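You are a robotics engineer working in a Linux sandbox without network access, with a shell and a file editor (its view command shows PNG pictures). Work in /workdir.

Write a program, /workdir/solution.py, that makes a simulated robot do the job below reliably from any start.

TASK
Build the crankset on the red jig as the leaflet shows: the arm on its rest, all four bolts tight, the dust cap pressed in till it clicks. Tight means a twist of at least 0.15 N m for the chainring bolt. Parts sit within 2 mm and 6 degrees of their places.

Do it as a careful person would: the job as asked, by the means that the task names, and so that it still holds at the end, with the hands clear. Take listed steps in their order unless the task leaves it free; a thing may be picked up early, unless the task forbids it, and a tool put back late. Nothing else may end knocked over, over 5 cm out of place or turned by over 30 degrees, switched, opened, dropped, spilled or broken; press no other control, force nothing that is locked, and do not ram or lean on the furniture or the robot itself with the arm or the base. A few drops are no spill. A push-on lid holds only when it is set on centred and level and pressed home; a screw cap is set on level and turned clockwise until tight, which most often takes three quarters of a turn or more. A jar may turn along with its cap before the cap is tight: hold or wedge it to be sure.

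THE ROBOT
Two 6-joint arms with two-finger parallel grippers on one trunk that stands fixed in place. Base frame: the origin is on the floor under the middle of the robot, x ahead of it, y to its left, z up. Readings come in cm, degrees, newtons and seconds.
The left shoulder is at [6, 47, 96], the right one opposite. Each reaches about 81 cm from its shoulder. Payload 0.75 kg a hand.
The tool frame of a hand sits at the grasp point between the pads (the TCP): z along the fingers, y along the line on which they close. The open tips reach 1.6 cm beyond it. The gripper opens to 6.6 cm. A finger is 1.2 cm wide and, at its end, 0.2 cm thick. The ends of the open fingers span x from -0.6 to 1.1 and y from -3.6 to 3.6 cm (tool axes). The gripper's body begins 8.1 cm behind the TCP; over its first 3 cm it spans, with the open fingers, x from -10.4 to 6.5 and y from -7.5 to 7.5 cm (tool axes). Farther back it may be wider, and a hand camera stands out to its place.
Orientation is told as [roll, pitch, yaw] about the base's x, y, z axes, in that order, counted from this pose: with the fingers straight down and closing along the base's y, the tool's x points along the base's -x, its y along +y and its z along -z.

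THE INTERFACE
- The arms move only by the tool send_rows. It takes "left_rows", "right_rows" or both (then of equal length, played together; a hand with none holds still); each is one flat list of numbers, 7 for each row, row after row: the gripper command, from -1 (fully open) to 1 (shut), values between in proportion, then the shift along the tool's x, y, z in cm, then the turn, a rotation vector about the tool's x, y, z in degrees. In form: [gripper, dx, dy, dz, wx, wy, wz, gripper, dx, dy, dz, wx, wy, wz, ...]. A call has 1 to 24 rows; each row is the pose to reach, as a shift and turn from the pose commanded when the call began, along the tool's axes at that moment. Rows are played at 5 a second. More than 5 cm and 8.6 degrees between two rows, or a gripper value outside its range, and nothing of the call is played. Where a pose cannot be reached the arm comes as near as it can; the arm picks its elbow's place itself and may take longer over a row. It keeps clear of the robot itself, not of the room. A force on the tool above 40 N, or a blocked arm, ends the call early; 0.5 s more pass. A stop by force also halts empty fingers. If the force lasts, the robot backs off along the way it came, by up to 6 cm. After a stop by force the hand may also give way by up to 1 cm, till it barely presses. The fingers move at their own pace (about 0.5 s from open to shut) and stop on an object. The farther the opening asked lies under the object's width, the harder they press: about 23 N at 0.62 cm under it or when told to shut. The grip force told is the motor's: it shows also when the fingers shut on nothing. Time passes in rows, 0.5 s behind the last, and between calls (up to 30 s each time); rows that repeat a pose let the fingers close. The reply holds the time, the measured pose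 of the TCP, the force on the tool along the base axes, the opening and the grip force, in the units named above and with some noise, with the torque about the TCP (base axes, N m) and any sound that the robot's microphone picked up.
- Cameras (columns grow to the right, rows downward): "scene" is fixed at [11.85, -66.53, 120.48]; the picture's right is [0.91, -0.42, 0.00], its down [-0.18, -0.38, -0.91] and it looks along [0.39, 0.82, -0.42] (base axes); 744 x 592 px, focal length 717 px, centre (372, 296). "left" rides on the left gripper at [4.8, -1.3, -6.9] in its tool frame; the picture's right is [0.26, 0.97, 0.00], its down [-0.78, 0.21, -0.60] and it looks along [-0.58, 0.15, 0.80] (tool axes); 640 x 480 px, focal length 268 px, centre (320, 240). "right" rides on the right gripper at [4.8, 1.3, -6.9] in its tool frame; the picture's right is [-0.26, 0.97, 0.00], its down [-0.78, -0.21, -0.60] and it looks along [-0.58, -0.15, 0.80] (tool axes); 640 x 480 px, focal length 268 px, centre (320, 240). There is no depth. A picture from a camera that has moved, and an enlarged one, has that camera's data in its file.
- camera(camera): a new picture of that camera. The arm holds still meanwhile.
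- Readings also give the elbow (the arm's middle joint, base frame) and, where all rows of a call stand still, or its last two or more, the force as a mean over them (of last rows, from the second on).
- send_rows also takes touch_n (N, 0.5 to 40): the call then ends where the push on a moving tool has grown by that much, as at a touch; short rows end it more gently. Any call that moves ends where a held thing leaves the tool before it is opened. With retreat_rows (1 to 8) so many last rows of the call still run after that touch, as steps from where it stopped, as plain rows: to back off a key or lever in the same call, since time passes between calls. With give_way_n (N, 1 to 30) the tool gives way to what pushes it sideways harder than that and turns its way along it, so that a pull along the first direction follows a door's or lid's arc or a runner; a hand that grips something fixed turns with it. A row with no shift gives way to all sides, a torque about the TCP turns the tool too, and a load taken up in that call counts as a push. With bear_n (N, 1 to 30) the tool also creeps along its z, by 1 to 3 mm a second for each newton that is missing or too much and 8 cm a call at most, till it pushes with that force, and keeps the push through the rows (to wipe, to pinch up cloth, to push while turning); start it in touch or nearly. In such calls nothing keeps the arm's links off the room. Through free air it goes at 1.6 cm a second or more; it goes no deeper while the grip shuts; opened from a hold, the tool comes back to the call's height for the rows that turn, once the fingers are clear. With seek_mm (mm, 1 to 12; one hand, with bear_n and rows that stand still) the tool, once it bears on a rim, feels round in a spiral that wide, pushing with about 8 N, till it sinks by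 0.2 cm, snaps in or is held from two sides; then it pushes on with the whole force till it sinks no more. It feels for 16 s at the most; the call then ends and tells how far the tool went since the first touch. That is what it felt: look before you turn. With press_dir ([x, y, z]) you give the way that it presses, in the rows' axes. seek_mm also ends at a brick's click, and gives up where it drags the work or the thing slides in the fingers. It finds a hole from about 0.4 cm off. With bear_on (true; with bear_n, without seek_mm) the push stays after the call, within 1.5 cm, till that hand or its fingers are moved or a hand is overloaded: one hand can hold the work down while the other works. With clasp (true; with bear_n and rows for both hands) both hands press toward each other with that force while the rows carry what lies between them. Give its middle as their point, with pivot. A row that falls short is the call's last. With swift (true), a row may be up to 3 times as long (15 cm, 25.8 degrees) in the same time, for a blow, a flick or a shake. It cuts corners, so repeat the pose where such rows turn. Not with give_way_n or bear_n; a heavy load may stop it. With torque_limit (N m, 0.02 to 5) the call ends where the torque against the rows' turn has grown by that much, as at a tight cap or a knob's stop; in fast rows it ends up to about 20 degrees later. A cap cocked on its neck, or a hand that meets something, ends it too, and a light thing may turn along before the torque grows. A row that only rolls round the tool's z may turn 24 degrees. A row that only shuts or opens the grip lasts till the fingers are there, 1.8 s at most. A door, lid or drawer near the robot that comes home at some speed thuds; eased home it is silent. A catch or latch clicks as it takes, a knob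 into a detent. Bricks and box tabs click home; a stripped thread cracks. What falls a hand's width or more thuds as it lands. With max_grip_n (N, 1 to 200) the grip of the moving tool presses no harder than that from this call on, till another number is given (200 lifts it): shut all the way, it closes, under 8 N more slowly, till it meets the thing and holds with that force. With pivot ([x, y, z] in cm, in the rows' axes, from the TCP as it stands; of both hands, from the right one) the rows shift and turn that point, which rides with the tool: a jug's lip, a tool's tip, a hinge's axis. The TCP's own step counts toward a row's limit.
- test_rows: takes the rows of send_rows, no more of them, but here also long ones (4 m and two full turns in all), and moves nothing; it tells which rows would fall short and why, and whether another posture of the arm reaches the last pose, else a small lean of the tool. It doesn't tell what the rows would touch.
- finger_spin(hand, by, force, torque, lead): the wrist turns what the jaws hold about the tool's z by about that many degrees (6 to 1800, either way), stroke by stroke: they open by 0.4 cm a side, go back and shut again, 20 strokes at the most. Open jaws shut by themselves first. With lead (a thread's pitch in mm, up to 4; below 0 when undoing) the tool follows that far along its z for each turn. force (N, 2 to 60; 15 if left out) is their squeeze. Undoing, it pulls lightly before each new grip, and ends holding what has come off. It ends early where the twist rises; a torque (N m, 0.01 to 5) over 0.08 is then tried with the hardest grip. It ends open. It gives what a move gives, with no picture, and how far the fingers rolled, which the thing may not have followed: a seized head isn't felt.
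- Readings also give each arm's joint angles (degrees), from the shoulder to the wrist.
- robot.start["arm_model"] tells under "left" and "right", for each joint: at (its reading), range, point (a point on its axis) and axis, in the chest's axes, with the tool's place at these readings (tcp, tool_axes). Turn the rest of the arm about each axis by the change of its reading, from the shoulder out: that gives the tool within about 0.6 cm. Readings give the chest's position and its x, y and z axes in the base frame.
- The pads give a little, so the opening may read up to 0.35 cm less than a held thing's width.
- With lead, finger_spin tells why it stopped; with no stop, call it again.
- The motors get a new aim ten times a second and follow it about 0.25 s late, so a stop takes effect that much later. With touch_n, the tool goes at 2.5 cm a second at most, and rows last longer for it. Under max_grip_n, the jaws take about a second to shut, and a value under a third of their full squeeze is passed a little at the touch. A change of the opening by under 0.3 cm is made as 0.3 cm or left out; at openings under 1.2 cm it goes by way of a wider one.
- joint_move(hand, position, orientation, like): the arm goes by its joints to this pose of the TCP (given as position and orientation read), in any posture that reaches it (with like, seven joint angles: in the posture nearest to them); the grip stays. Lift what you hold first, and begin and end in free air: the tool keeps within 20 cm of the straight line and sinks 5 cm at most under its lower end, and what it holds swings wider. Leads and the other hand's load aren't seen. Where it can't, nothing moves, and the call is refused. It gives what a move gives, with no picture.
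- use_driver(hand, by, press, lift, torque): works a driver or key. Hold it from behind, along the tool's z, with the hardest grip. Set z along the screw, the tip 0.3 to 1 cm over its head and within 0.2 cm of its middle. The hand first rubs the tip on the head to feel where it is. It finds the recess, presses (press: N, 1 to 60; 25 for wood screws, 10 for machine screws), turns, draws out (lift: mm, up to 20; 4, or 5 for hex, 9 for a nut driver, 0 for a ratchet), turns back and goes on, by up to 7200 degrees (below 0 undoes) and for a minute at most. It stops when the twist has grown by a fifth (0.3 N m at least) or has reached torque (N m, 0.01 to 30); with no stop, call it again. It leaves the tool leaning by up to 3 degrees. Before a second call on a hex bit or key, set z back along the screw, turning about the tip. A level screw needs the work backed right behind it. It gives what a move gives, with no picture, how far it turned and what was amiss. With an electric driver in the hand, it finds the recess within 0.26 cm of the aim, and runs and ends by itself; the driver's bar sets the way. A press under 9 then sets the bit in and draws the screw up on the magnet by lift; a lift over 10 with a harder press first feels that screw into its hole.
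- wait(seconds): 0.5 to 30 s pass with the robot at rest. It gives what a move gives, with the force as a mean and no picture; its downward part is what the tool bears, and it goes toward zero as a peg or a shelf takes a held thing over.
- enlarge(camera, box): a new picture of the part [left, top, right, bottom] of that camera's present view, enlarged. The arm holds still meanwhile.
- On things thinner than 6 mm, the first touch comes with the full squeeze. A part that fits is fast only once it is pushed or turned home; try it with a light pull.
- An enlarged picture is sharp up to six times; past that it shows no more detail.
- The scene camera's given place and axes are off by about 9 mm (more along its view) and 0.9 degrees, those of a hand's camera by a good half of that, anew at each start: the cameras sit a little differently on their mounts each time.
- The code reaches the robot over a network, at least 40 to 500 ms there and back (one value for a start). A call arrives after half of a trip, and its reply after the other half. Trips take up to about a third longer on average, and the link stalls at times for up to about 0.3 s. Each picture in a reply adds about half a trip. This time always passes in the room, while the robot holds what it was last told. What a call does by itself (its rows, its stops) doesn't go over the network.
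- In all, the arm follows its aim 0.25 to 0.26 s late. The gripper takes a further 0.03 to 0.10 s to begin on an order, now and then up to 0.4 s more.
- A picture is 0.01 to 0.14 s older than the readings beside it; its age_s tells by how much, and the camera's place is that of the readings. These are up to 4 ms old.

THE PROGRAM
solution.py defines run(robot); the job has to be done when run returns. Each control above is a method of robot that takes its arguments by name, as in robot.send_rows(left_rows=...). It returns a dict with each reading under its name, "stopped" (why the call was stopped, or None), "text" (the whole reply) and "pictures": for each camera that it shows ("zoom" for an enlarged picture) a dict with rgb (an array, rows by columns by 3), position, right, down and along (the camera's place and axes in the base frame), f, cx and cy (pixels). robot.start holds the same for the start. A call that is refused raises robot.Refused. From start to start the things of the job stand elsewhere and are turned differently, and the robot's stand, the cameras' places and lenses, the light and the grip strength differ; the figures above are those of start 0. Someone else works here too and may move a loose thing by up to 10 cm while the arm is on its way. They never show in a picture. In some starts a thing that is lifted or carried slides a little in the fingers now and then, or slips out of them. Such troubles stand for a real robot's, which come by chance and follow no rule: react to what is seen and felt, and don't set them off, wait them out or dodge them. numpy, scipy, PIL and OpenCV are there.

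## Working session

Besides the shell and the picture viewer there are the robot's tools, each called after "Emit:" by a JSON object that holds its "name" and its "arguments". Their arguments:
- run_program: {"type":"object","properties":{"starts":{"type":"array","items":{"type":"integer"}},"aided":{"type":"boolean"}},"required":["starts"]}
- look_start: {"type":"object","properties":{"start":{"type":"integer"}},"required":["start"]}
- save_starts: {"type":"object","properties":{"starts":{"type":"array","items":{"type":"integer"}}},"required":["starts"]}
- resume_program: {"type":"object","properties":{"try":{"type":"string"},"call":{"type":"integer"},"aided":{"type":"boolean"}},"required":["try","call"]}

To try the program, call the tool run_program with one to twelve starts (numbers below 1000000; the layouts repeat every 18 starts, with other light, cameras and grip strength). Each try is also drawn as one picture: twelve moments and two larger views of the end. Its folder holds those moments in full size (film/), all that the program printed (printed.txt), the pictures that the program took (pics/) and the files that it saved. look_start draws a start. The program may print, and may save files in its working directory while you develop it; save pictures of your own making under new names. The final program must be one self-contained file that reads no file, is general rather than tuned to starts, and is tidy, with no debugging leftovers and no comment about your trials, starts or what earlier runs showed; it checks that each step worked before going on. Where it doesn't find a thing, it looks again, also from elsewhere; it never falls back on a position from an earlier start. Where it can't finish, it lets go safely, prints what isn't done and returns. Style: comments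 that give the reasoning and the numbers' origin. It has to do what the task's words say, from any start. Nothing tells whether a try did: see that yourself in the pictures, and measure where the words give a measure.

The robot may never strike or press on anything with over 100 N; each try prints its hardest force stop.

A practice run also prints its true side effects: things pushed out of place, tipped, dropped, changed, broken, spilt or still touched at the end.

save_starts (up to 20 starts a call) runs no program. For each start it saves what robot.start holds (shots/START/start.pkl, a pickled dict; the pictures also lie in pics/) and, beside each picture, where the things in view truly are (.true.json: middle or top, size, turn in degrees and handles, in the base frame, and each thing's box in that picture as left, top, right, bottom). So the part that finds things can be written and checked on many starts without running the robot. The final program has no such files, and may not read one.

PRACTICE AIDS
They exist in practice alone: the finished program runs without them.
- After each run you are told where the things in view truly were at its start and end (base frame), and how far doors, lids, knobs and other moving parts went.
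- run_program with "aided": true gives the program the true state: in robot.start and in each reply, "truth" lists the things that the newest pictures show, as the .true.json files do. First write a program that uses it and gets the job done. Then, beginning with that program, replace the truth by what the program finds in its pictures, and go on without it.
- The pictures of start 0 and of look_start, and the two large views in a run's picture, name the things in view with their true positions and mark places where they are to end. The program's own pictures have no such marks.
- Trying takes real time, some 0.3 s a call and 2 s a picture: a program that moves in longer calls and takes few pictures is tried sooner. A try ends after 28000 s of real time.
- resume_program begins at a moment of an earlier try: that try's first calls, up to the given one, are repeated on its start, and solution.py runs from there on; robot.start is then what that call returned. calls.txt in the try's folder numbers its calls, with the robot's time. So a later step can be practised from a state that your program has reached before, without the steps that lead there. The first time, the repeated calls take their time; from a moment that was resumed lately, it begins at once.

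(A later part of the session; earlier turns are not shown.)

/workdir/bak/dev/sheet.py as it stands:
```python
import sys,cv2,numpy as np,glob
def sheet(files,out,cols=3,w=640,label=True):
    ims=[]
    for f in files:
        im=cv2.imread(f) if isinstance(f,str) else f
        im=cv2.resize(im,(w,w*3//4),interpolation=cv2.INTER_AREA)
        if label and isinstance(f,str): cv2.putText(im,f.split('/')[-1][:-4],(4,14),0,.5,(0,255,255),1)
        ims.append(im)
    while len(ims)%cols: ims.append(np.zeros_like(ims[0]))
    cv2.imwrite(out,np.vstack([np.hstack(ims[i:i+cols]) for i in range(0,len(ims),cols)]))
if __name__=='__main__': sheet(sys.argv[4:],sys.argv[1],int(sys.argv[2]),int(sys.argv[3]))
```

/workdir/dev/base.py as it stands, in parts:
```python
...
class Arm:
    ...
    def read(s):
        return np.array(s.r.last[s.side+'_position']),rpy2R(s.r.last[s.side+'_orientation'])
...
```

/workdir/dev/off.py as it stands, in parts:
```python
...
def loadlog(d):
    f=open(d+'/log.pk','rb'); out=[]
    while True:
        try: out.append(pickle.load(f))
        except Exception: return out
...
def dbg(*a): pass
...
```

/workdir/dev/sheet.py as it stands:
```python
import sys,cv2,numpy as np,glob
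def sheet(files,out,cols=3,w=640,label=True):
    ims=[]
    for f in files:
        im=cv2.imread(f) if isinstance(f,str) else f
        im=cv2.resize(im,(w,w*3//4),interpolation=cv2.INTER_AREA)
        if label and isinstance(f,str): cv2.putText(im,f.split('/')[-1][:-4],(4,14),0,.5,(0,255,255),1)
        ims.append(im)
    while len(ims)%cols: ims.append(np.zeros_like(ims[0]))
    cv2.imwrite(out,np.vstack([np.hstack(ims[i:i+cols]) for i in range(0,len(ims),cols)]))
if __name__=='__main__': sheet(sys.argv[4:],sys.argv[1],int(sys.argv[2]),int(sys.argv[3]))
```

View /tmp/a.png

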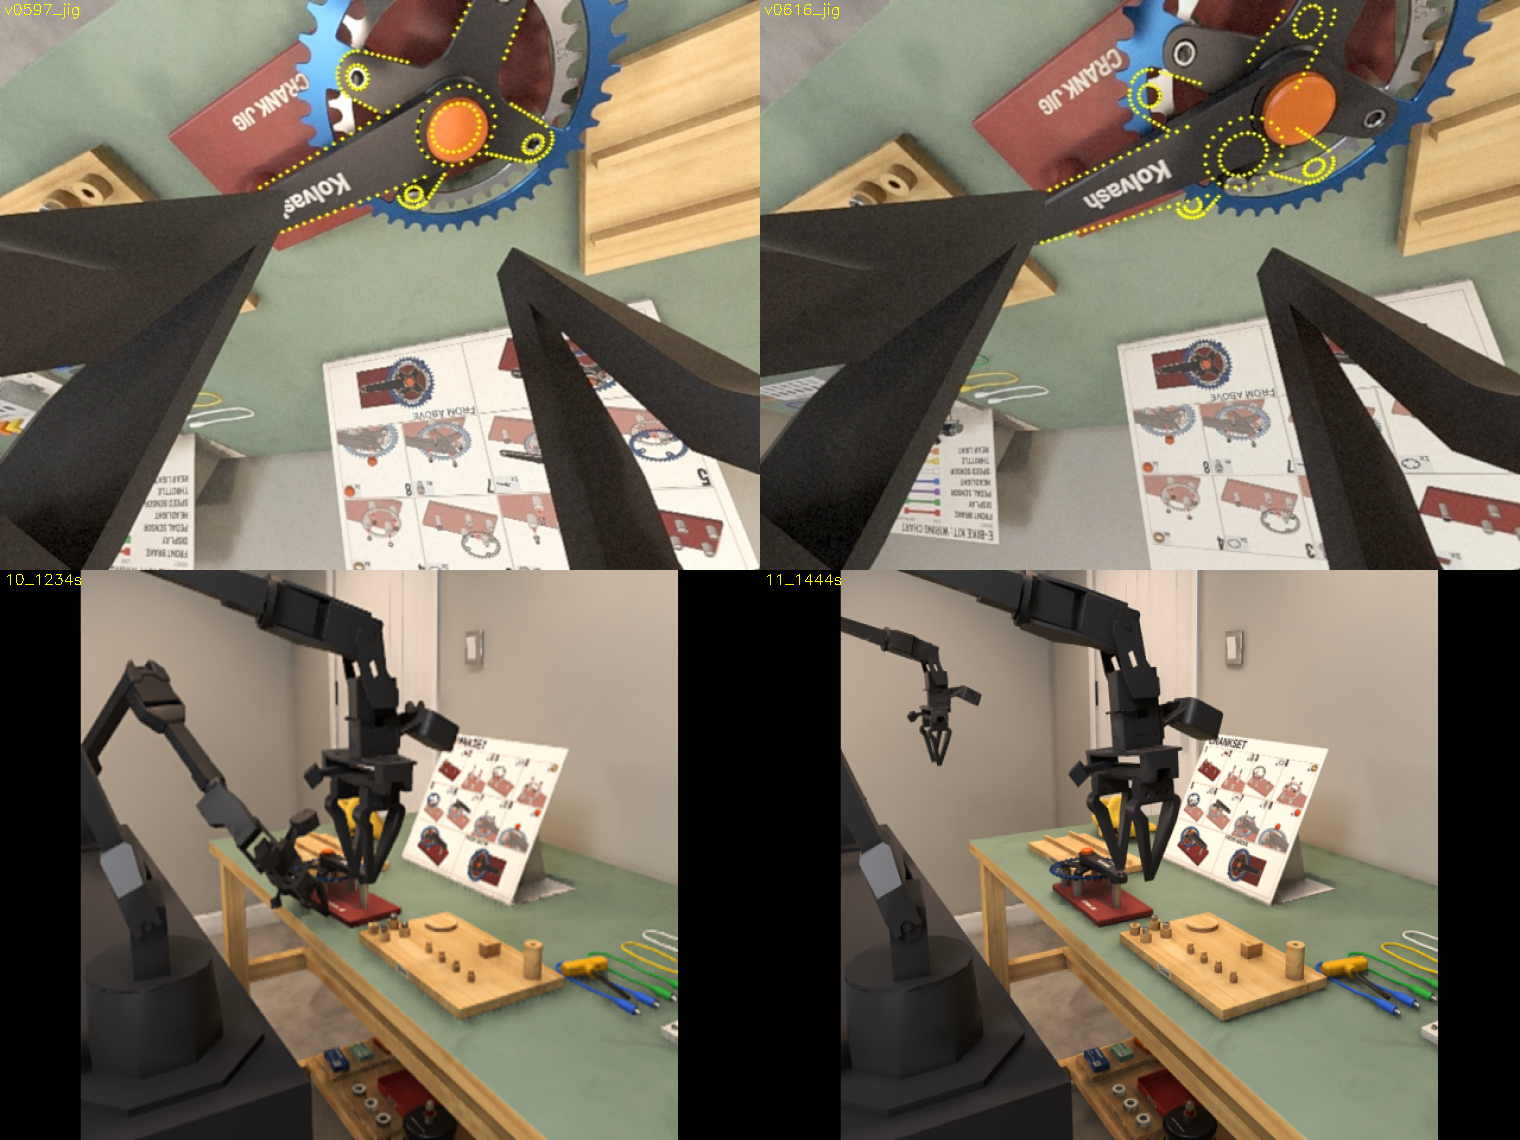

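```bash
cd /workdir; sed -n '21,96p' runs/035_start8/dbg.txt | grep -v "tap\|sight\|load\|plan" | cut -c1-150 | awk 'NR<16 || NR%2==0' ; cat runs/035_start8/printed.txt | tail -5 | cut -c1-300; cat dev/mock.py | head -50
```

```text
[44 85 2m] == 3 drawing the jig within reach
[44 85 2m]   way 12.478 right (array([46.78,  8.43, 74.  ]), np.float64(-100.0))
[52 111 3m]   gripped [-0.01 -0.   -0.1   0.03] width 3.22 32.4
[56 121 3m]   down -0.133 0.0 [-5.1, -5.2, -0.7]
[61 132 3m]   shelve 6.23 [44.52 63.61 74.  ] 5.0
[69 150 3m]   gripped [-0.1   0.12 -0.25 -0.15] width 3.22 32.9
[74 162 4m]   down 0.079 0.0 [-0.1, 0.1, -3.4]
[76 165 4m]   clear dust cap 1.938 left [49. 27. 74.]
[80 174 4m]   gripped [ 0.01 -0.02 -0.06 -0.02] width 2.63 33.2
[84 182 4m]   down 0.082 0.0 [-1.0, 0.5, 1.3]
[86 185 4m]   clear sleeve nut 2.337 right [45. -7. 74.]
[93 201 5m]   gripped [-0.04 -0.03 -0.01  0.08] width 0.87 32.9
[97 208 5m]   down -0.162 0.0 [-1.8, -1.3, 0.1]
[100 215 5m]   post [40 40] 6.744 53.756
[106 227 5m]    drag [-0.34  0.07 -0.01 -0.22] [0. 0. 0. 0. 0. 0.] [25.2, -14.4, -11.6]
[107 228 5m]    drag [-0.47  0.07 -0.02 -0.16] [-0.01  0.    0.1   0.02  0.12 -0.03] [29.3, -17.9, -14.6]
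[109 230 5m]    drag [-0.47 -0.13 -0.03 -0.23] [-0.07  0.    0.28  0.32  0.44 -0.41] [30.3, -16.5, -13.5]
[111 233 5m]    drag [-0.45 -0.32 -0.05 -0.41] [-0.19  0.    0.42  0.52  0.64 -0.73] [29.1, -15.7, -12.5]
[113 235 5m]    drag [-0.6  -0.41 -0.06 -0.73] [-0.36  0.    0.51  0.48  0.79 -0.76] [30.1, -15.5, -12.9]
[115 237 6m]    drag [-0.55 -0.52 -0.07 -0.25] [-0.58  0.    0.58  0.66  0.96 -1.07] [28.9, -15.2, -13.0]
[117 239 6m]    drag [-0.62 -0.6  -0.08 -0.53] [-0.86  0.    0.7   0.87  1.   -1.48] [27.9, -13.9, -12.5]
[119 241 6m]    drag [-0.67 -0.66 -0.11 -0.77] [-1.18  0.    0.83  0.71  0.99 -1.47] [28.3, -13.6, -13.1]
[121 244 6m]    drag [-0.66 -0.68 -0.14 -0.56] [-1.47  0.    0.96  0.13  1.03 -0.95] [27.6, -11.9, -11.6]
[123 246 6m]    drag [-0.7  -0.7  -0.12 -1.11] [-1.81  0.    0.98  0.13  1.05 -0.98] [29.4, -11.7, -12.3]
[125 248 6m]    drag [-0.72 -0.68 -0.15 -1.03] [-2.16  0.    1.07 -0.16  1.08 -0.59] [27.6, -10.1, -12.2]
[127 250 6m]    drag [-0.68 -0.66 -0.16 -1.01] [-2.52  0.    1.18 -0.47  1.03 -0.18] [27.3, -9.0, -12.6]
[129 252 6m]    drag [-0.57 -0.63 -0.17 -1.09] [-2.88  0.    1.14  0.45  1.12 -1.04] [27.7, -9.6, -12.9]
[131 255 6m]    drag [-0.43 -0.53 -0.18 -1.14] [-3.19  0.    1.11  0.84  1.22 -1.31] [23.0, -5.6, -11.6]
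[133 257 6m]    drag [-0.51 -0.44 -0.18 -0.76] [-3.46  0.    1.08  0.88  1.26 -1.24] [26.5, -7.3, -12.0]
[135 259 6m]    drag [-0.5  -0.37 -0.21 -0.75] [-3.71  0.    1.11  0.77  1.26 -1.06] [25.9, -7.3, -13.0]
[141 267 6m]   jig 0.948 [-0.04 -0.15  0.02 -0.02  0.03  5.45]
[141 267 6m] == 4 sleeve nut 1
Trying again: the left hand has not arrived.
Trying again: the left hand has not arrived.
Trying again: the left hand has not arrived.
While withdrawing: the left hand has not arrived.
Trying again: the left hand has not arrived.
"""crash test of the late steps: ideal arms, simple contact, fits that return the guess"""
exec(open('/workdir/dev/off.py').read())
import traceback
KINDS=[f for k in(NUT,SPACER,BOLT,CAP,SMALL_RING,LARGE_RING,CRANK,KEY) for f in k.forms]
d,ck=sys.argv[1],sys.argv[2]
R=Run(d); f=glob.glob(f'/workdir/runs/{d}/ck{ck}_*.pkl')[0]; call=int(f.split('_')[-1][:-4])
pic=dict(R.log[0][2]['pictures']['left']); pic['rgb']=cv2.imdecode(pic['rgb'],1)
class Fake:
    class Refused(Exception): pass
    notes=[]; n=0; t=0
    def rep(s,**k):
        s.n+=1; r={'stopped':None,'time':s.t,'heard':s.heard,'pictures':{}}
        for a in job.arms:
            m=shift(*-a.bias)@forward(a.shoulder,s.q[a.side])
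            r[a.side+'_position']=m[:3,3]; r[a.side+'_orientation']=Rotation.from_matrix((m@FINGERS_DOWN)[:3,:3]).as_euler('xyz',degrees=True)
            r[a.side+'_width']=s.w[a.side]; r[a.side+'_grip_force']=20; r[a.side+'_contact_force']=np.zeros(3); r[a.side+'_ft_torque']=np.array([0,0,s.tw])
        return r
    def goto(s,a,aim):
        c=backward(a.shoulder,aim); c=c-(a.slack(c)-c); q=np.clip(s.q[a.side],c-PLAY,c+PLAY)
        if a is job.left and job.has_key(a):
            key=a.true_pose(q)@a.held; tip=key[:3,3]; floor=0; s.tw=0
            for b in job.of_kind(BOLT):
                if b.fitted:
                    r=norm((tip-b.pose[:3,3])[:2]); z=TABLE+BOLT_SEAT
                    if r<2: floor=z+(1.52 if r<.12 else 1.9 if r<.9 else 1.1)
                    if r<.3 and tip[2]<z+1.8:
                        s.y0=yaw_of(key) if s.y0 is None else s.y0; s.tw=0.012*max(wrap(s.y0-yaw_of(key))-6,0)
            if floor and tip[2]>floor+.5: s.y0=None
            if tip[2]<floor: q=a.joints_for(raised(a.true_pose(q),floor-tip[2]))
        s.q[a.side]=q; s.aim[a.side]=aim; s.t+=.2
    def send_rows(s,left_rows=None,right_rows=None,swift=False,**k):
        a=job.left if left_rows else job.right; rows=np.reshape(left_rows or right_rows,(-1,7)); assert len(rows)<=24
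        base=s.aim[a.side]; last=np.eye(4)
        for r in rows:
            m=from_steps(r[1:]); st=to_steps(inv(last)@m); last=m
            assert norm(st[:3])<=5*(1+2*swift) and norm(st[3:])<=(24 if norm(st[:5])<1e-4 else 8.6)*(1+2*swift),st
            s.goto(a,base@m); s.w[a.side]=max((1-r[0])*3.3,s.wid)
        s.t+=.5; return s.rep()
    def joint_move(s,hand,position,orientation,like):
        a=getattr(job,hand); s.goto(a,read_pose({'x_position':position,'x_orientation':orientation},'x')); s.t+=2; return s.rep()
    def shot(s,side):
        a=getattr(job,side); c=forward(a.shoulder,s.q[side])@nominal_mount(side); s.n+=1; s.t+=.3
        return {**pic,'position':c[:3,3],'right':c[:3,0],'down':c[:3,1],'along':c[:3,2],'f':a.lens[0],'cx':a.lens[1][0]+.5,'cy':a.lens[1][1]+.5}
    def camera(s,camera): return {'pictures':{camera:s.shot(camera)}}
    def enlarge(s,camera,box):
        p=s.shot(camera); k=640/(box[2]-box[0]); p.update(f=p['f']*k,cx=(p['cx']-box[0])*k,cy=(p['cy']-box[1])*k); return {'pictures':{'zoom':p}}
ROBOT=Fake()
class Un(pickle.Unpickler):
    def persistent_load(s,p): return KINDS[p[1]] if p[0]=='k' else ROBOT if p[0]=='r' else R.log[call][2] if p[0]=='y' else globals()[p[1]]
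job,first=Un(open(f,'rb')).load(); job.key_is_out=False; job.jig_home=shift(*eval(os.environ.get("J","0,0")))@job.jig
```

```bash
cd /workdir; for k in 10 8 15; do echo "--- $k"; sed -n '/running down bolt/,/taking the hex/p' runs/035_start$k/dbg.txt | grep -v "crown\|tap\|phase" | cut -c1-150 | head -28; done
```

```text
--- 10
[391 688 18m] == 16 running down bolt 1
[391 688 18m]   strokes (np.float64(9.99887122903408), np.int64(25), np.int64(50), np.int64(30))
[393 690 18m]   head 0.796 [-0.02 -0.09  0.83  0.03 -0.02 -0.  ]
[421 818 39m]   wring False 1.08 23.8 0.082 -19.863 [(-49.0, 3, 78.7), (26.0, 3, 78.0)]
[429 832 41m]   wring False 1.04 23.2 -0.153 -18.956 [(-108.0, 4, 78.7), (26.0, 4, 78.0)]
[437 845 42m]   wring False 1.08 24.1 -0.098 -18.979 [(133.0, 2, 78.7), (25.0, 2, 78.0)]
[445 858 44m]   wring False 1.08 24.2 0.057 -20.032 [(70.0, 0, 78.7), (26.0, 0, 78.0)]
[453 872 45m]   wring False 1.04 24.0 0.012 -20.007 [(11.0, 0, 78.6), (27.0, 0, 78.0)]
[461 886 46m]   wring False 1.19 23.5 -0.053 -19.111 [(-25.0, 0, 78.6), (26.0, 0, 78.0)]
[469 900 47m]   wring False 1.04 23.6 -0.126 -19.127 [(-44.0, 1, 78.6), (26.0, 1, 78.0)]
[477 913 48m]   wring True 1.08 24.0 -0.081 -19.164 [(-45.0, 0, 78.6), (26.0, 0, 78.0)]
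[482 919 48m]   head 0.663 [ 0.06  0.03  0.09  0.04 -0.01 -0.  ]
[482 919 48m] == 23 taking the hex key
--- 8
[471 905 23m] == 16 running down bolt 1
[471 905 23m]   strokes (np.float64(7.750384411651989), np.int64(20), np.int64(50), np.int64(20))
[473 908 23m]   head 0.837 [-0.06 -0.08  0.88  0.06 -0.06  0.  ]
[499 1034 41m]   wring False 1.06 32.4 -0.268 -28.169 [(-46.0, 0, 78.6), (35.0, 0, 78.0)]
[507 1050 42m]   wring True 1.06 33.1 -0.068 -29.397 [(-47.0, 0, 78.6), (35.0, 0, 78.0)]
[512 1057 42m]   head 0.816 [ 0.03  0.    0.12  0.04 -0.06 -0.  ]
[512 1057 42m] == 23 taking the hex key
--- 15
[350 676 17m] == 20 running down bolt 3
[350 676 17m]   strokes (np.float64(2.5153658879213094), np.int64(0), np.int64(170), np.int64(100))
[352 678 17m]   head 0.939 [ 0.03 -0.01  0.79 -0.01 -0.04  0.  ]
[369 749 25m]   wring False 1.08 27.5 -0.05 -39.739 [(28.0, 0, 78.7), (-150.0, 0, 78.0)]
[376 762 26m]   wring True 1.13 28.6 0.039 -40.081 [(-43.0, 0, 78.6), (-151.0, 0, 78.0)]
[382 773 26m]   head 0.888 [-0.01  0.04  0.06  0.01 -0.01  0.  ]
[382 773 26m] == 21 bolt 4
[382 773 26m]   way 3.706 right (array([41.,  3., 74.]), np.float64(0.0))
[383 780 26m]   plan right 0.894 lean 20
[385 784 27m]   sight bolt 0.664 [ 0.15 -0.05  0.21  0.03  0.03  0.  ]
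[385 784 27m]   plan right 0.894 lean 20
[389 791 27m]   gripped [-0.08 -0.11 -0.07 -0.08] width 1.18 27.9
[392 796 27m]   load 0.823 [ 0.07  0.01  0.    0.16 -1.42 -0.  ]
[393 799 27m]   down 0.075 0.292 [1.7, 1.4, -1.9]
[396 806 27m]   plan left 0.223 lean 10
[398 810 27m]   sight bolt 0.824 [ 0.05  0.17 -0.03 -0.02  0.01 -0.  ]
[398 810 27m]   plan left 0.222 lean 10
[402 817 27m]   gripped [-0.02  0.04 -0.09  0.15] width 1.06 27.8
[405 822 28m]   load 0.895 [-0.03  0.01  0.01  0.05 -1.24  0.  ]
[405 822 28m]   mark 0.487 [ 0.03 -0.03  0.01  0.   -0.01 -0.23] tilt 1.123
[408 827 28m]   ledge -0.087
[412 833 28m]   sight bolt 0.934 [-0.03 -0.02  0.12 -0.01  0.    0.  ]
[412 833 28m] == 22 running down bolt 4
[412 833 28m]   strokes (np.float64(1.5212647026719883), np.int64(0), np.int64(270), np.int64(120))
[414 835 28m]   head 0.878 [ 0.02  0.02  0.88 -0.    0.02  0.  ]
[430 904 32m]   wring False 1.08 27.9 -0.229 -38.899 [(-80.0, 0, 78.6), (88.0, 0, 78.0)]
[437 916 33m]   wring True 1.08 27.9 -0.201 -38.939 [(-80.0, 0, 78.6), (87.0, 0, 78.0)]
[443 928 34m]   head 0.847 [ 0.    0.    0.12 -0.03  0.05  0.  ]
```

```bash
cd /workdir; sed -n '186,290p' runs/035_start8/dbg.txt | grep -v "plan " | cut -c1-130 | sed -n '1,16p;48,104p'
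```

```text
[262 506 12m] == 9 spacer 1
[262 506 12m]   way 5.483 right (array([45., -3., 74.]), np.float64(0.0))
[265 515 12m]   sight spacer 0.99 [ 0.16 -0.04  0.21  0.02  0.01 -0.  ]
[267 520 12m]      tap [2.38 0.19 3.39] -0.037
[268 521 12m]      tap [-1.13 -0.45 -0.05] -0.06
[269 523 12m]   gripped [-0.08 -0.09 -0.01 -0.06] width 1.46 33.1
[272 529 12m]   load 0.951 [-0.01  0.01 -0.12 -1.15  0.35  0.  ]
[273 532 12m]   down -0.111 0.196 [5.1, 4.9, -0.2]
[278 544 13m]   sight spacer 0.969 [ 0.11  0.05  0.11  0.02 -0.02 -0.  ]
[280 548 13m]   gripped [-0.01 -0.04  0.05  0.16] width 0.0 25.5
[280 548 13m] MISHAP the spacer is not in the fingers 
[285 554 13m]   way 1.504 left False
[287 555 13m]   sight spacer 0.969 [ 0.83  0.48  0.08 -0.01  0.02 -0.  ]
[289 559 13m]   gripped [-0.07 -0.15  0.02  0.3 ] width 1.46 33.4
[292 564 13m]   load 0.962 [-0.09 -0.03  0.02  0.26 -0.1  -0.  ]
[292 564 13m]   mark 0.69 [-0.08  0.03  0.11  0.    0.02 -0.  ] tilt 0.552
[348 678 16m]   way 1.536 left False
[350 680 16m]   sight spacer 0.979 [ 0.37  0.08  0.09  0.02 -0.    0.  ]
[352 684 16m]   gripped [-0.08  0.   -0.03 -0.06] width 1.46 33.1
[355 688 16m]   load 0.962 [ 0.02 -0.02 -0.02 -0.83  0.19 -0.  ]
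[355 688 16m]   mark 0.474 [-0.04 -0.03  0.05  0.    0.01 -0.  ] tilt 0.881
[356 690 16m]      tap [0.97 0.13 5.54] 0.117
[357 692 16m]   seat 1.044 1.08
[360 695 16m]   sight spacer 0.781 [-0.07 -0.02  0.13  0.02 -0.   -0.  ]
[360 695 16m] == 12 spacer 4
[360 695 17m]   way 5.695 right (array([45., -1., 74.]), np.float64(0.0))
[363 705 17m]   sight spacer 0.99 [ 0.19 -0.08  0.19  0.02  0.01  0.  ]
[365 709 17m]      tap [ 1.08 -0.11  3.33] 0.013
[366 711 17m]      tap [0.31 0.25 0.43] -0.086
[367 713 17m]   gripped [ 0.03  0.03  0.04 -0.09] width 1.43 33.3
[370 719 17m]   load 0.934 [ 0.02  0.02  0.02 -0.23 -0.08 -0.  ]
[371 722 17m]   down 0.134 0.341 [-1.5, -2.5, -1.8]
[376 734 17m]   sight spacer 0.958 [ 0.17 -0.02  0.1   0.02  0.   -0.  ]
[378 738 17m] MISHAP the left arm stopped: stopped in row 1 (left hand): the force on the tool passed its limit at 40 N (the readi
[383 744 17m]   way 2.039 left False
[385 747 17m]   sight spacer 0.938 [ 0.15 -0.01  0.08 -0.02 -0.03  0.  ]
[387 751 17m]   gripped [-0.06 -0.06  0.03 -0.16] width 1.43 32.8
[389 756 18m] MISHAP the left arm stopped: stopped in row 12 (left hand): the held thing left the tool; the commanded pose is now 
[396 765 18m]   jig 0.723 [-0.03  0.02 -0.03 -0.19 -0.06 -0.02]
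[399 767 18m]   speck spacer True 0.885 96 [46.6   9.01 74.12]
[399 767 18m]   way 1.571 left False
[401 772 18m]   sight spacer 1.0 [-0.01 -0.12  0.11  0.   -0.01  0.  ]
[403 777 18m]      tap [1.68 0.07 0.99] 0.015
[404 779 18m]      tap [-1.08  0.19  0.42] 0.095
[405 780 18m]   gripped [-0.06  0.09  0.04  0.1 ] width 1.43 32.9
[408 785 18m]   load 0.893 [ 0.02 -0.01  0.    0.07  0.16  0.  ]
[408 785 18m]   mark 0.513 [ 0.07  0.07  0.1  -0.01 -0.03  0.  ] tilt 0.646
[409 788 18m]      tap [0.64 0.06 5.62] 0.078
[410 789 18m]   seat 1.092 1.08
[413 792 19m]   sight spacer 0.771 [-0.06 -0.08  0.12 -0.02 -0.01  0.  ]
```

```bash
cd /workdir; cat > /tmp/t1.py <<'E'
exec(open('/workdir/dev/off.py').read())
import re
for d in ('034_start3','034_start9','034_start17','035_start2','035_start8','035_start10','035_start15'):
    L=loadlog('/workdir/runs/'+d); txt=open('/workdir/runs/'+d+'/dbg.txt').read()
    taps=[(int(m.group(1)),m.group(2)) for m in re.finditer(r'\[(\d+) [^\]]*\]\s+key tap (.*)',txt)]
    key=lambda i:[t for t in L[i][2].get('truth') or () if 'hex key' in t['name']]
    k0=next(key(i)[0] for i in range(len(L)) if key(i))
    print(d,'home',k0['centre'],k0['yaw'],[ (m.group(1)) for m in re.finditer(r'key gripped (.*)',txt)])
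    for i,s in [(taps[0][0]-1,'hover')]+taps[:3]:
        k=key(i); print('   ',i,s,L[i][2]['right_position'],k and (np.round(np.array(k[0]['centre'])-k0['centre'],2),k[0]['yaw'],k[0]['tilt']))
print(k0)
E
python3 /tmp/t1.py | cut -c1-220
```

```text
Traceback (most recent call last):
  File "/tmp/t1.py", line 7, in <module>
    k0=next(key(i)[0] for i in range(len(L)) if key(i))
StopIteration
```

```bash
cd /workdir; cat > /tmp/t1.py <<'E'
exec(open('/workdir/dev/off.py').read())
import re
for d in ('034_start3','034_start9','034_start17','035_start2','035_start8','035_start10','035_start15'):
    L=loadlog('/workdir/runs/'+d); txt=open('/workdir/runs/'+d+'/dbg.txt').read()
    taps=[(int(m.group(1)),m.group(2)) for m in re.finditer(r'\[(\d+) [^\]]*\]\s+key tap (.*)',txt)]
    key=lambda i:[t for t in L[i][2].get('truth') or () if 'key' in t['name']]
    k0=next((key(i)[0] for i in range(len(L)) if key(i)),None)
    if k0 is None: print(d,set(t['name'] for l in L for t in l[2].get('truth') or ())); continue
    print(d,'home',k0['centre'],k0['yaw'],[ (m.group(1)) for m in re.finditer(r'key gripped (.*)',txt)])
    for i,s in [(taps[0][0]-1,'hover')]+taps[:3]:
        k=key(i); print('   ',i,s,L[i][2]['right_position'],k and (np.round(np.array(k[0]['centre'])-k0['centre'],2),k[0]['yaw'],k[0]['tilt']))
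print(k0)
E
python3 /tmp/t1.py | cut -c1-220; grep -h "key tap\|key gripped\|passed\|  key 0" runs/035_start{2,8,10,15}/dbg.txt | cut -c1-120
```

```text
034_start3 {'large chainring', 'dust cap', 'small chainring', 'chainring spacer', 'chainring bolt', 'crank', 'sleeve nut'}
034_start9 {'large chainring', 'dust cap', 'small chainring', 'chainring spacer', 'chainring bolt', 'crank', 'sleeve nut'}
034_start17 {'large chainring', 'dust cap', 'small chainring', 'chainring spacer', 'chainring bolt', 'crank', 'sleeve nut'}
035_start2 {'large chainring', 'dust cap', 'small chainring', 'chainring spacer', 'chainring bolt', 'crank', 'sleeve nut'}
035_start8 home [63.0, -40.0, 81.6] -90.0 ['[-0.09 -0.04  0.35 -0.18] 1.71']
    560 hover [58.79, -40.09, 92.19] (array([0. , 0.3, 4.9]), -90.0, 1)
    561 [-0.51 -0.05 -1.08 -0.22] [59.15, -39.92, 91.76] (array([0.3, 0.5, 4.5]), -89.0, 1)
    562 [-0.59 -0.04 -1.21 -0.34] [59.19, -39.87, 91.88] (array([0.1, 0.5, 4.5]), -89.0, 3)
    563 [-0.71  0.07 -1.29  0.08] [59.27, -40.01, 91.94] (array([0. , 0.4, 4.5]), -89.0, 6)
035_start10 {'large chainring', 'dust cap', 'small chainring', 'chainring spacer', 'chainring bolt', 'crank', 'sleeve nut'}
035_start15 home [58.0, -30.0, 81.6] -90.0 ['[-0.05 -0.04  0.26  0.07] 1.7']
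    504 hover [54.68, -31.73, 91.26] (array([-0.2,  0. ,  4.9]), -90.0, 2)
    505 [-0.2   0.16 -0.19  0.4 ] [54.96, -31.66, 89.94] (array([0.1, 0.1, 3.5]), -91.0, 2)
{'name': 't-handle hex key', 'centre': [58.0, -30.0, 81.6], 'size': [1.8, 8.0, 11.8], 'yaw': -90.0, 'tilt': 0, 'foot_top_z': [75.7, 87.5]}
[386 698 25m]   key gripped [-0.09  0.05  0.03  0.29] 1.7
[390 709 25m]   key 0.892 [ 0.49 -0.23  0.01 -0.47  0.81 -1.35]
[392 711 25m]   key 0.926 [ 0.06 -0.02 -0.03  0.04  0.1  -0.05]
[394 714 25m]   passed [-0.23 -0.05 -0.18 -0.23 -0.27  0.02] 1.7
[422 758 27m]   passed [-0.21  0.07 -0.06 -0.04 -0.51 -0.24] 1.7
[425 762 27m]   key 0.878 [-0.12  0.13 -0.31  0.07 -0.61  1.23]
[428 771 28m]   key tap [ 0.14 -0.03  0.14 -0.11]
[343 672 16m] MISHAP the left arm stopped: stopped in row 1 (left hand): the force on the tool passed its limit at 40 N 
[378 738 17m] MISHAP the left arm stopped: stopped in row 1 (left hand): the force on the tool passed its limit at 40 N 
[517 1071 43m]   key gripped [-0.09 -0.04  0.35 -0.18] 1.71
[521 1084 43m]   key 0.878 [-0.05  0.07 -0.12 -0.32  0.8   0.75]
[523 1086 43m]   key 0.9 [ 0.08 -0.01  0.08  0.02 -0.    0.22]
[525 1091 43m]   passed [-0.21 -0.08 -0.29 -0.11 -0.08 -0.18] 1.68
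[555 1145 46m]   passed [-0.26 -0.18 -0.11  0.33 -0.41  0.01] 1.71
[558 1149 46m]   key 0.865 [ 0.09 -0.31 -0.11  0.17 -0.03 -0.88]
[561 1161 46m]   key tap [-0.51 -0.05 -1.08 -0.22]
[562 1163 46m]   key tap [-0.59 -0.04 -1.21 -0.34]
[563 1165 46m]   key tap [-0.71  0.07 -1.29  0.08]
[564 1167 46m]   key tap [-0.73 -0.03 -1.39 -0.11]
[565 1169 47m]   key tap [-0.04 -0.02  0.02 -0.13]
[487 932 49m]   key gripped [-0.02  0.03  0.4  -0.03] 1.73
[491 944 49m]   key 0.907 [ 0.25 -0.13  0.23  0.72  0.18  1.59]
[493 946 49m]   key 0.948 [ 0.02  0.01  0.02 -0.06 -0.02 -0.07]
[495 950 49m]   passed [-0.24 -0.08 -0.3  -0.04 -0.05  0.06] 1.73
[523 995 51m]   passed [-0.19  0.05 -0.09  0.07 -0.02  0.13] 1.73
[526 998 52m]   key 0.939 [ 0.05  0.04 -0.06  0.24 -0.1  -0.01]
[529 1009 52m]   key tap [-0.64 -0.07 -1.02  0.1 ]
[530 1011 52m]   key tap [-1.   -0.07 -1.21 -0.1 ]
[531 1013 52m]   key tap [-1.01 -0.08 -1.35  0.08]
[532 1015 52m]   key tap [-0.06  0.25  0.04  0.29]
[448 942 34m]   key gripped [-0.05 -0.04  0.26  0.07] 1.7
[452 953 35m]   key 0.88 [ 0.02 -0.26 -0.28 -0.36  0.58  0.63]
[454 955 35m]   key 0.851 [ 0.06 -0.01  0.04 -0.02  0.1  -0.1 ]
[456 960 35m]   passed [-0.26  0.03 -0.39 -0.33 -0.19  0.14] 1.7
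[499 1034 39m]   passed [-0.19 -0.03 -0.1  -0.2  -0.21  0.02] 1.7
[502 1038 39m]   key 0.907 [ 0.03 -0.06  0.02  0.07 -0.35  0.22]
[505 1048 39m]   key tap [-0.2   0.16 -0.19  0.4 ]
```

```bash
cd /workdir; cat > /tmp/t1.py <<'E'
exec(open('/workdir/dev/off.py').read())
import re
for d in ('034_start3','034_start9','034_start17','035_start2','035_start8','035_start10','035_start15'):
    L=loadlog('/workdir/runs/'+d); txt=open('/workdir/runs/'+d+'/dbg.txt').read()
    P=[(int(m.group(1)),m.group(2)) for m in re.finditer(r'\[(\d+) [^\]]*\]\s+pressed (.*)',txt)]
    f=lambda i,n:[(t['centre'][2],t['foot_top_z'],t['tilt']) for t in L[i][2].get('truth') or () if t['name']==n]
    print(d)
    if not P: continue
    for i,s in [(P[0][0]-1,'before')]+P+[(P[-1][0]+3,'after')]: print('   ',i,s,L[i][2].get('heard'),f(i,'dust cap'),f(i,'crank'))
E
python3 /tmp/t1.py | cut -c1-220
```

```text
034_start3
034_start9
    569 before None [(82.1, [81.5, 82.8], 0)] [(80.6, [79.2, 82.0], 0)]
    570 8 [-0.04  0.16 -0.09  0.02]  about the tool's z of: [170.0, -170.0] snap [(82.1, [81.5, 82.8], 0)] [(80.6, [79.2, 82.0], 0)]
    573 after None [(82.1, [81.5, 82.8], 0)] [(80.6, [79.2, 82.0], 0)]
034_start17
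    582 before None [(82.1, [81.5, 82.8], 0)] [(80.6, [79.2, 82.0], 0)]
    583 8 [ 0.18 -0.04  0.19  0.88] chest position: [-0.02, -0.01, 95.99] snap [(82.0, [81.3, 82.7], 0)] [(80.6, [79.2, 82.0], 0)]
    586 after None [(82.0, [81.3, 82.7], 0)] [(80.6, [79.2, 82.0], 0)]
035_start2
    458 before None [(82.1, [81.5, 82.8], 0)] [(80.6, [79.2, 82.0], 0)]
    459 10 [ 0.15 -0.02  0.16  0.17] True snap [(82.0, [81.4, 82.7], 0)] [(80.6, [79.2, 82.0], 0)]
    461 16 [ 0.13 -0.18  0.23 -0.18] True None [(82.0, [81.4, 82.7], 0)] [(80.6, [79.2, 82.0], 0)]
    464 after None [(82.0, [81.4, 82.7], 0)] [(80.6, [79.2, 82.0], 0)]
035_start8
    588 before None [(82.1, [81.5, 82.8], 0)] [(80.6, [79.2, 82.0], 0)]
    589 10 [ 0.04 -0.18  0.1   0.21] True snap [(82.0, [81.4, 82.7], 0)] [(80.6, [79.2, 82.0], 0)]
    592 16 [ 0.13 -0.09  0.22  0.05] True None [(82.0, [81.4, 82.7], 0)] [(80.6, [79.2, 82.0], 0)]
    595 after None [(82.0, [81.4, 82.7], 0)] [(80.6, [79.2, 82.0], 0)]
035_start10
    553 before None [(82.1, [81.5, 82.8], 0)] [(80.6, [79.2, 82.0], 0)]
    554 10 [ 0.16 -0.21  0.13 -0.03] True snap [(82.1, [81.4, 82.9], 3)] [(80.6, [79.2, 82.0], 0)]
    556 16 [ 0.08 -0.12  0.15 -0.06] True None [(82.1, [81.4, 82.9], 3)] [(80.6, [79.2, 82.0], 0)]
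    559 after None [(82.1, [81.4, 82.9], 3)] [(80.6, [79.2, 82.0], 0)]
035_start15
    538 before None [(82.1, [81.5, 82.8], 0)] [(80.6, [79.2, 82.0], 0)]
    539 10 [ 0.12 -0.11  0.1  -0.11] True None [(82.1, [81.5, 82.8], 0)] [(80.6, [79.2, 82.0], 0)]
    542 16 [0.1  0.   0.1  0.01] True None [(82.1, [81.5, 82.8], 0)] [(80.6, [79.2, 82.0], 0)]
    545 after None [(82.1, [81.5, 82.8], 0)] [(80.6, [79.2, 82.0], 0)]
```

```bash
cd /workdir; cat > /tmp/t1.py <<'E'
exec(open('/workdir/dev/off.py').read())
import re
for d in ('034_start9','034_start17','035_start2','035_start8','035_start10','035_start15'):
    L=loadlog('/workdir/runs/'+d); txt=open('/workdir/runs/'+d+'/dbg.txt').read()
    st=[(int(m.group(1)),m.group(2)) for m in re.finditer(r'\[(\d+) \d+[^\]]*\] == \d+ (.*)',txt)]
    print(d,[(i,r['heard'],[x for c,x in st if c<i][-1][:14]) for i,(n,k,r) in enumerate(L) if r.get('heard')])
for d,a,b in(('035_start15',525,546),('035_start10',548,560),('034_start9',562,574)):
  L=loadlog('/workdir/runs/'+d); print(d)
  for i in range(a,b):
    n,k,r=L[i]
    print(i,n[:4],r.get('left_position'),r.get('left_orientation'),r.get('left_width'),r.get('left_contact_force'),r.get('heard'),[(t['centre'],t['foot_top_z'],t['tilt']) for t in r.get('truth') or () if t['name']=='dust cap'])
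E
python3 /tmp/t1.py | cut -c1-330; sed -n '/== 31/,/== 33/p' runs/035_start15/dbg.txt | cut -c1-140
```

```text
034_start9 [(570, 'snap', 'pressing the d')]
034_start17 [(583, 'snap', 'pressing the d')]
035_start2 [(459, 'snap', 'pressing the d')]
035_start8 [(568, 'thud', 'putting the he'), (589, 'snap', 'pressing the d')]
035_start10 [(534, 'thud', 'putting the he'), (554, 'snap', 'pressing the d')]
035_start15 [(532, 'snap', 'dust cap')]
035_start15
525 send [41.43, 3.4, 76.1] [-0.1, -7.4, -49.4] 2.64 [0.9, -0.1, 5.5] None [([41.2, 2.8, 74.6], [74.0, 75.3], 0)]
526 send [41.63, 3.1, 78.44] [-0.2, -8.3, -49.4] 2.64 [2.0, -2.0, -7.6] None [([41.4, 2.5, 77.0], [76.4, 77.7], 1)]
527 send [54.34, 23.66, 85.17] [-0.5, -7.5, -28.5] 2.64 [0.5, -0.8, 4.2] None [([54.3, 23.3, 83.6], [83.0, 84.3], 0)]
528 enla None None None None None [([54.2, 23.3, 83.5], [82.9, 84.2], 0)]
529 send [54.54, 23.56, 84.0] [-0.5, -7.6, -28.6] 2.64 [-3.1, 1.3, 6.6] None [([54.5, 23.2, 82.5], [81.8, 83.1], 0)]
530 send [54.53, 23.55, 83.98] [-0.5, -7.6, -28.4] 2.64 [-9.5, 4.3, 7.1] None [([54.5, 23.2, 82.5], [81.8, 83.1], 0)]
531 send [54.43, 23.59, 83.66] [-0.6, -7.1, -28.5] 2.64 [-4.6, 3.0, 3.9] None [([54.4, 23.3, 82.1], [81.5, 82.8], 0)]
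532 send [54.41, 23.61, 83.65] [-0.6, -7.0, -28.5] 4.03 [-6.5, 2.6, -0.4] snap [([54.4, 23.3, 82.1], [81.5, 82.8], 0)]
533 send [54.58, 23.47, 86.92] [-0.6, -7.6, -28.6] 4.03 [2.0, -0.6, -6.8] None [([54.4, 23.3, 82.1], [81.5, 82.8], 0)]
534 enla None None None None None [([54.4, 23.3, 82.1], [81.5, 82.8], 0)]
535 send [54.8, 23.57, 87.55] [-0.2, -3.4, -28.6] 4.03 [-11.9, 6.6, -0.4] None [([54.4, 23.3, 82.1], [81.5, 82.8], 0)]
536 enla None None None None None [([54.4, 23.3, 82.1], [81.5, 82.8], 0)]
537 send [54.64, 23.49, 85.84] [-0.5, -2.7, -28.5] 0.0 [-0.5, 0.1, 3.6] None [([54.4, 23.3, 82.1], [81.5, 82.8], 0)]
538 send [54.62, 23.56, 84.44] [-0.4, -2.4, -28.5] 0.0 [-0.1, -0.5, 4.0] None [([54.4, 23.3, 82.1], [81.5, 82.8], 0)]
539 send [54.53, 23.58, 84.35] [-0.5, -2.3, -28.4] 0.0 [-4.1, 0.9, -2.7] None [([54.4, 23.3, 82.1], [81.5, 82.8], 0)]
540 send [54.61, 23.62, 84.33] [-0.2, -2.7, -28.4] 0.0 [7.1, -2.9, 7.7] None [([54.4, 23.3, 82.1], [81.5, 82.8], 0)]
541 send [54.56, 23.46, 84.37] [-0.6, -3.0, -28.5] 0.0 [-0.7, 0.9, 3.8] None [([54.4, 23.3, 82.1], [81.5, 82.8], 0)]
542 send [54.54, 23.48, 84.34] [-0.7, -3.1, -28.5] 0.0 [1.2, -0.7, -2.1] None [([54.4, 23.3, 82.1], [81.5, 82.8], 0)]
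543 send [54.67, 23.46, 87.66] [-0.5, -3.4, -28.6] 0.0 [3.7, -1.0, -6.0] None [([54.4, 23.3, 82.1], [81.5, 82.8], 0)]
544 send [54.66, 23.49, 87.69] [-0.5, -3.3, -28.6] 4.01 [-7.8, 3.5, -1.2] None [([54.4, 23.3, 82.1], [81.5, 82.8], 0)]
545 enla None None None None None [([54.4, 23.3, 82.1], [81.5, 82.8], 0)]
035_start10
548 send [50.45, 9.13, 87.68] [-0.5, -20.3, -43.3] 3.96 [3.2, -2.3, -5.6] None [([50.3, 8.8, 82.1], [81.5, 82.8], 0)]
549 enla None None None None None [([50.3, 8.8, 82.1], [81.5, 82.8], 0)]
550 send [50.36, 9.0, 87.73] [-0.6, -15.4, -44.2] 3.96 [-12.2, 9.2, -0.6] None [([50.3, 8.8, 82.1], [81.5, 82.8], 0)]
551 enla None None None None None [([50.3, 8.8, 82.1], [81.5, 82.8], 0)]
552 send [50.35, 9.11, 86.19] [-0.6, -15.3, -43.9] 0.0 [1.9, -1.3, 3.8] None [([50.3, 8.8, 82.1], [81.5, 82.8], 0)]
553 send [50.37, 9.12, 84.63] [-0.6, -15.3, -43.9] 0.0 [2.6, -1.9, 4.5] None [([50.3, 8.8, 82.1], [81.5, 82.8], 0)]
554 send [50.23, 9.23, 84.5] [-0.5, -14.8, -43.9] 0.0 [-3.5, 2.8, -1.9] snap [([50.3, 8.9, 82.1], [81.4, 82.9], 3)]
555 send [50.4, 9.07, 84.62] [-0.5, -15.0, -43.9] 0.0 [-1.6, 2.1, 2.2] None [([50.3, 8.9, 82.1], [81.4, 82.9], 3)]
556 send [50.31, 9.14, 84.48] [-0.4, -14.7, -43.9] 0.0 [3.1, -2.1, 1.2] None [([50.3, 8.9, 82.1], [81.4, 82.9], 3)]
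557 send [50.37, 8.99, 87.76] [-0.5, -15.2, -44.1] 0.0 [1.4, -0.6, -6.6] None [([50.3, 8.9, 82.1], [81.4, 82.9], 3)]
558 send [50.45, 8.96, 87.97] [-0.5, -15.2, -44.1] 4.0 [-1.5, 0.5, -6.2] None [([50.3, 8.9, 82.1], [81.4, 82.9], 3)]
559 enla None None None None None [([50.3, 8.9, 82.1], [81.4, 82.9], 3)]
034_start9
562 send [48.26, 12.04, 84.08] [-1.6, -17.2, -38.9] 2.65 [-1.0, 1.6, 4.4] None [([48.0, 11.3, 82.4], [81.7, 83.1], 1)]
563 send [48.3, 12.01, 84.06] [-1.7, -17.3, -38.9] 3.94 [5.1, -4.8, 1.4] None [([48.0, 11.4, 82.1], [81.5, 82.8], 0)]
564 send [48.38, 11.89, 87.33] [-1.7, -17.5, -38.9] 3.94 [1.6, -0.7, -6.6] None [([48.0, 11.4, 82.1], [81.5, 82.8], 0)]
565 enla None None None None None [([48.0, 11.4, 82.1], [81.5, 82.8], 0)]
566 send [48.48, 11.76, 87.64] [-1.4, -8.5, -39.6] 3.94 [-11.2, 9.2, 0.8] None [([48.0, 11.4, 82.1], [81.5, 82.8], 0)]
567 enla None None None None None [([48.0, 11.4, 82.1], [81.5, 82.8], 0)]
568 send [48.29, 11.85, 86.07] [-1.9, -7.9, -39.6] 0.0 [0.8, -1.8, 3.8] None [([48.0, 11.4, 82.1], [81.5, 82.8], 0)]
569 send [48.38, 11.81, 84.57] [-1.8, -7.8, -39.5] 0.0 [1.5, -0.5, 4.7] None [([48.0, 11.4, 82.1], [81.5, 82.8], 0)]
570 send [48.36, 11.73, 84.63] [-1.9, -7.6, -39.5] 0.0 [-4.2, 4.5, -1.7] snap [([48.0, 11.3, 82.1], [81.5, 82.8], 0)]
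571 send [48.34, 11.74, 87.74] [-1.9, -8.1, -39.7] 0.0 [2.0, -1.9, -7.3] None [([48.0, 11.3, 82.1], [81.5, 82.8], 0)]
572 send [48.34, 11.74, 87.77] [-1.9, -8.1, -39.7] 4.01 [3.0, -1.9, 0.9] None [([48.0, 11.3, 82.1], [81.5, 82.8], 0)]
573 enla None None None None None [([48.0, 11.3, 82.1], [81.5, 82.8], 0)]
[508 1053 39m] == 31 dust cap
[510 1060 40m]   way 4.231 right (array([41.,  3., 74.]), np.float64(0.0))
[510 1060 40m]   plan right 1.08 lean 15
[512 1067 40m]   sight dust cap 0.887 [-0.04 -0.    0.14  0.01  0.04  0.  ]
[512 1067 40m]   plan right 1.079 lean 15
[514 1070 40m]   gripped [ 0.02 -0.   -0.   -0.05] width 2.64 28.0
[517 1076 40m]   load 0.937 [-0.   -0.    0.02  0.06 -0.04 -0.  ]
[518 1078 40m]   down 0.073 0.217 [-5.4, -7.0, -1.3]
[521 1086 40m]   plan left 0.224 lean 10
[523 1090 40m]   sight dust cap 0.972 [ 0.18 -0.16 -0.17  0.07 -0.   -0.  ]
[523 1090 40m]   plan left 0.224 lean 10
[525 1093 40m]   gripped [ 0.06 -0.1  -0.03  0.06] width 2.64 28.2
[528 1099 40m]   load 0.95 [ 0.01 -0.   -0.03 -0.18  0.44  0.  ]
[528 1099 40m]   mark 0.493 [ 0.03  0.08 -0.13  0.01  0.04 -0.  ] tilt 0.545
[529 1101 41m]      tap [-0.68  0.24  0.2 ] 0.095
[530 1102 41m]      tap [-0.63  0.39  0.4 ] -0.104
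[531 1104 41m]      tap [0.64 0.47 3.67] 0.008
[534 1108 41m]   sight dust cap 0.962 [-0.04 -0.04 -0.16  0.03 -0.01  0.  ]
[534 1108 41m] == 32 pressing the dust cap in
[534 1108 41m]   plan left 0.059 lean 5
[536 1110 41m]   sight dust cap 0.981 [-0.04 -0.05 -0.17  0.04  0.   -0.  ]
[539 1116 41m]   pressed 10 [ 0.12 -0.11  0.1  -0.11] True
[541 1119 42m]      tap [0.63 0.5  0.75] 0.002
[542 1122 42m]   pressed 16 [0.1  0.   0.1  0.01] True
[545 1125 42m]   sight dust cap 0.981 [-0.03 -0.02 -0.21  0.04 -0.    0.  ]
[545 1125 42m] == 33 pushing the jig back
```

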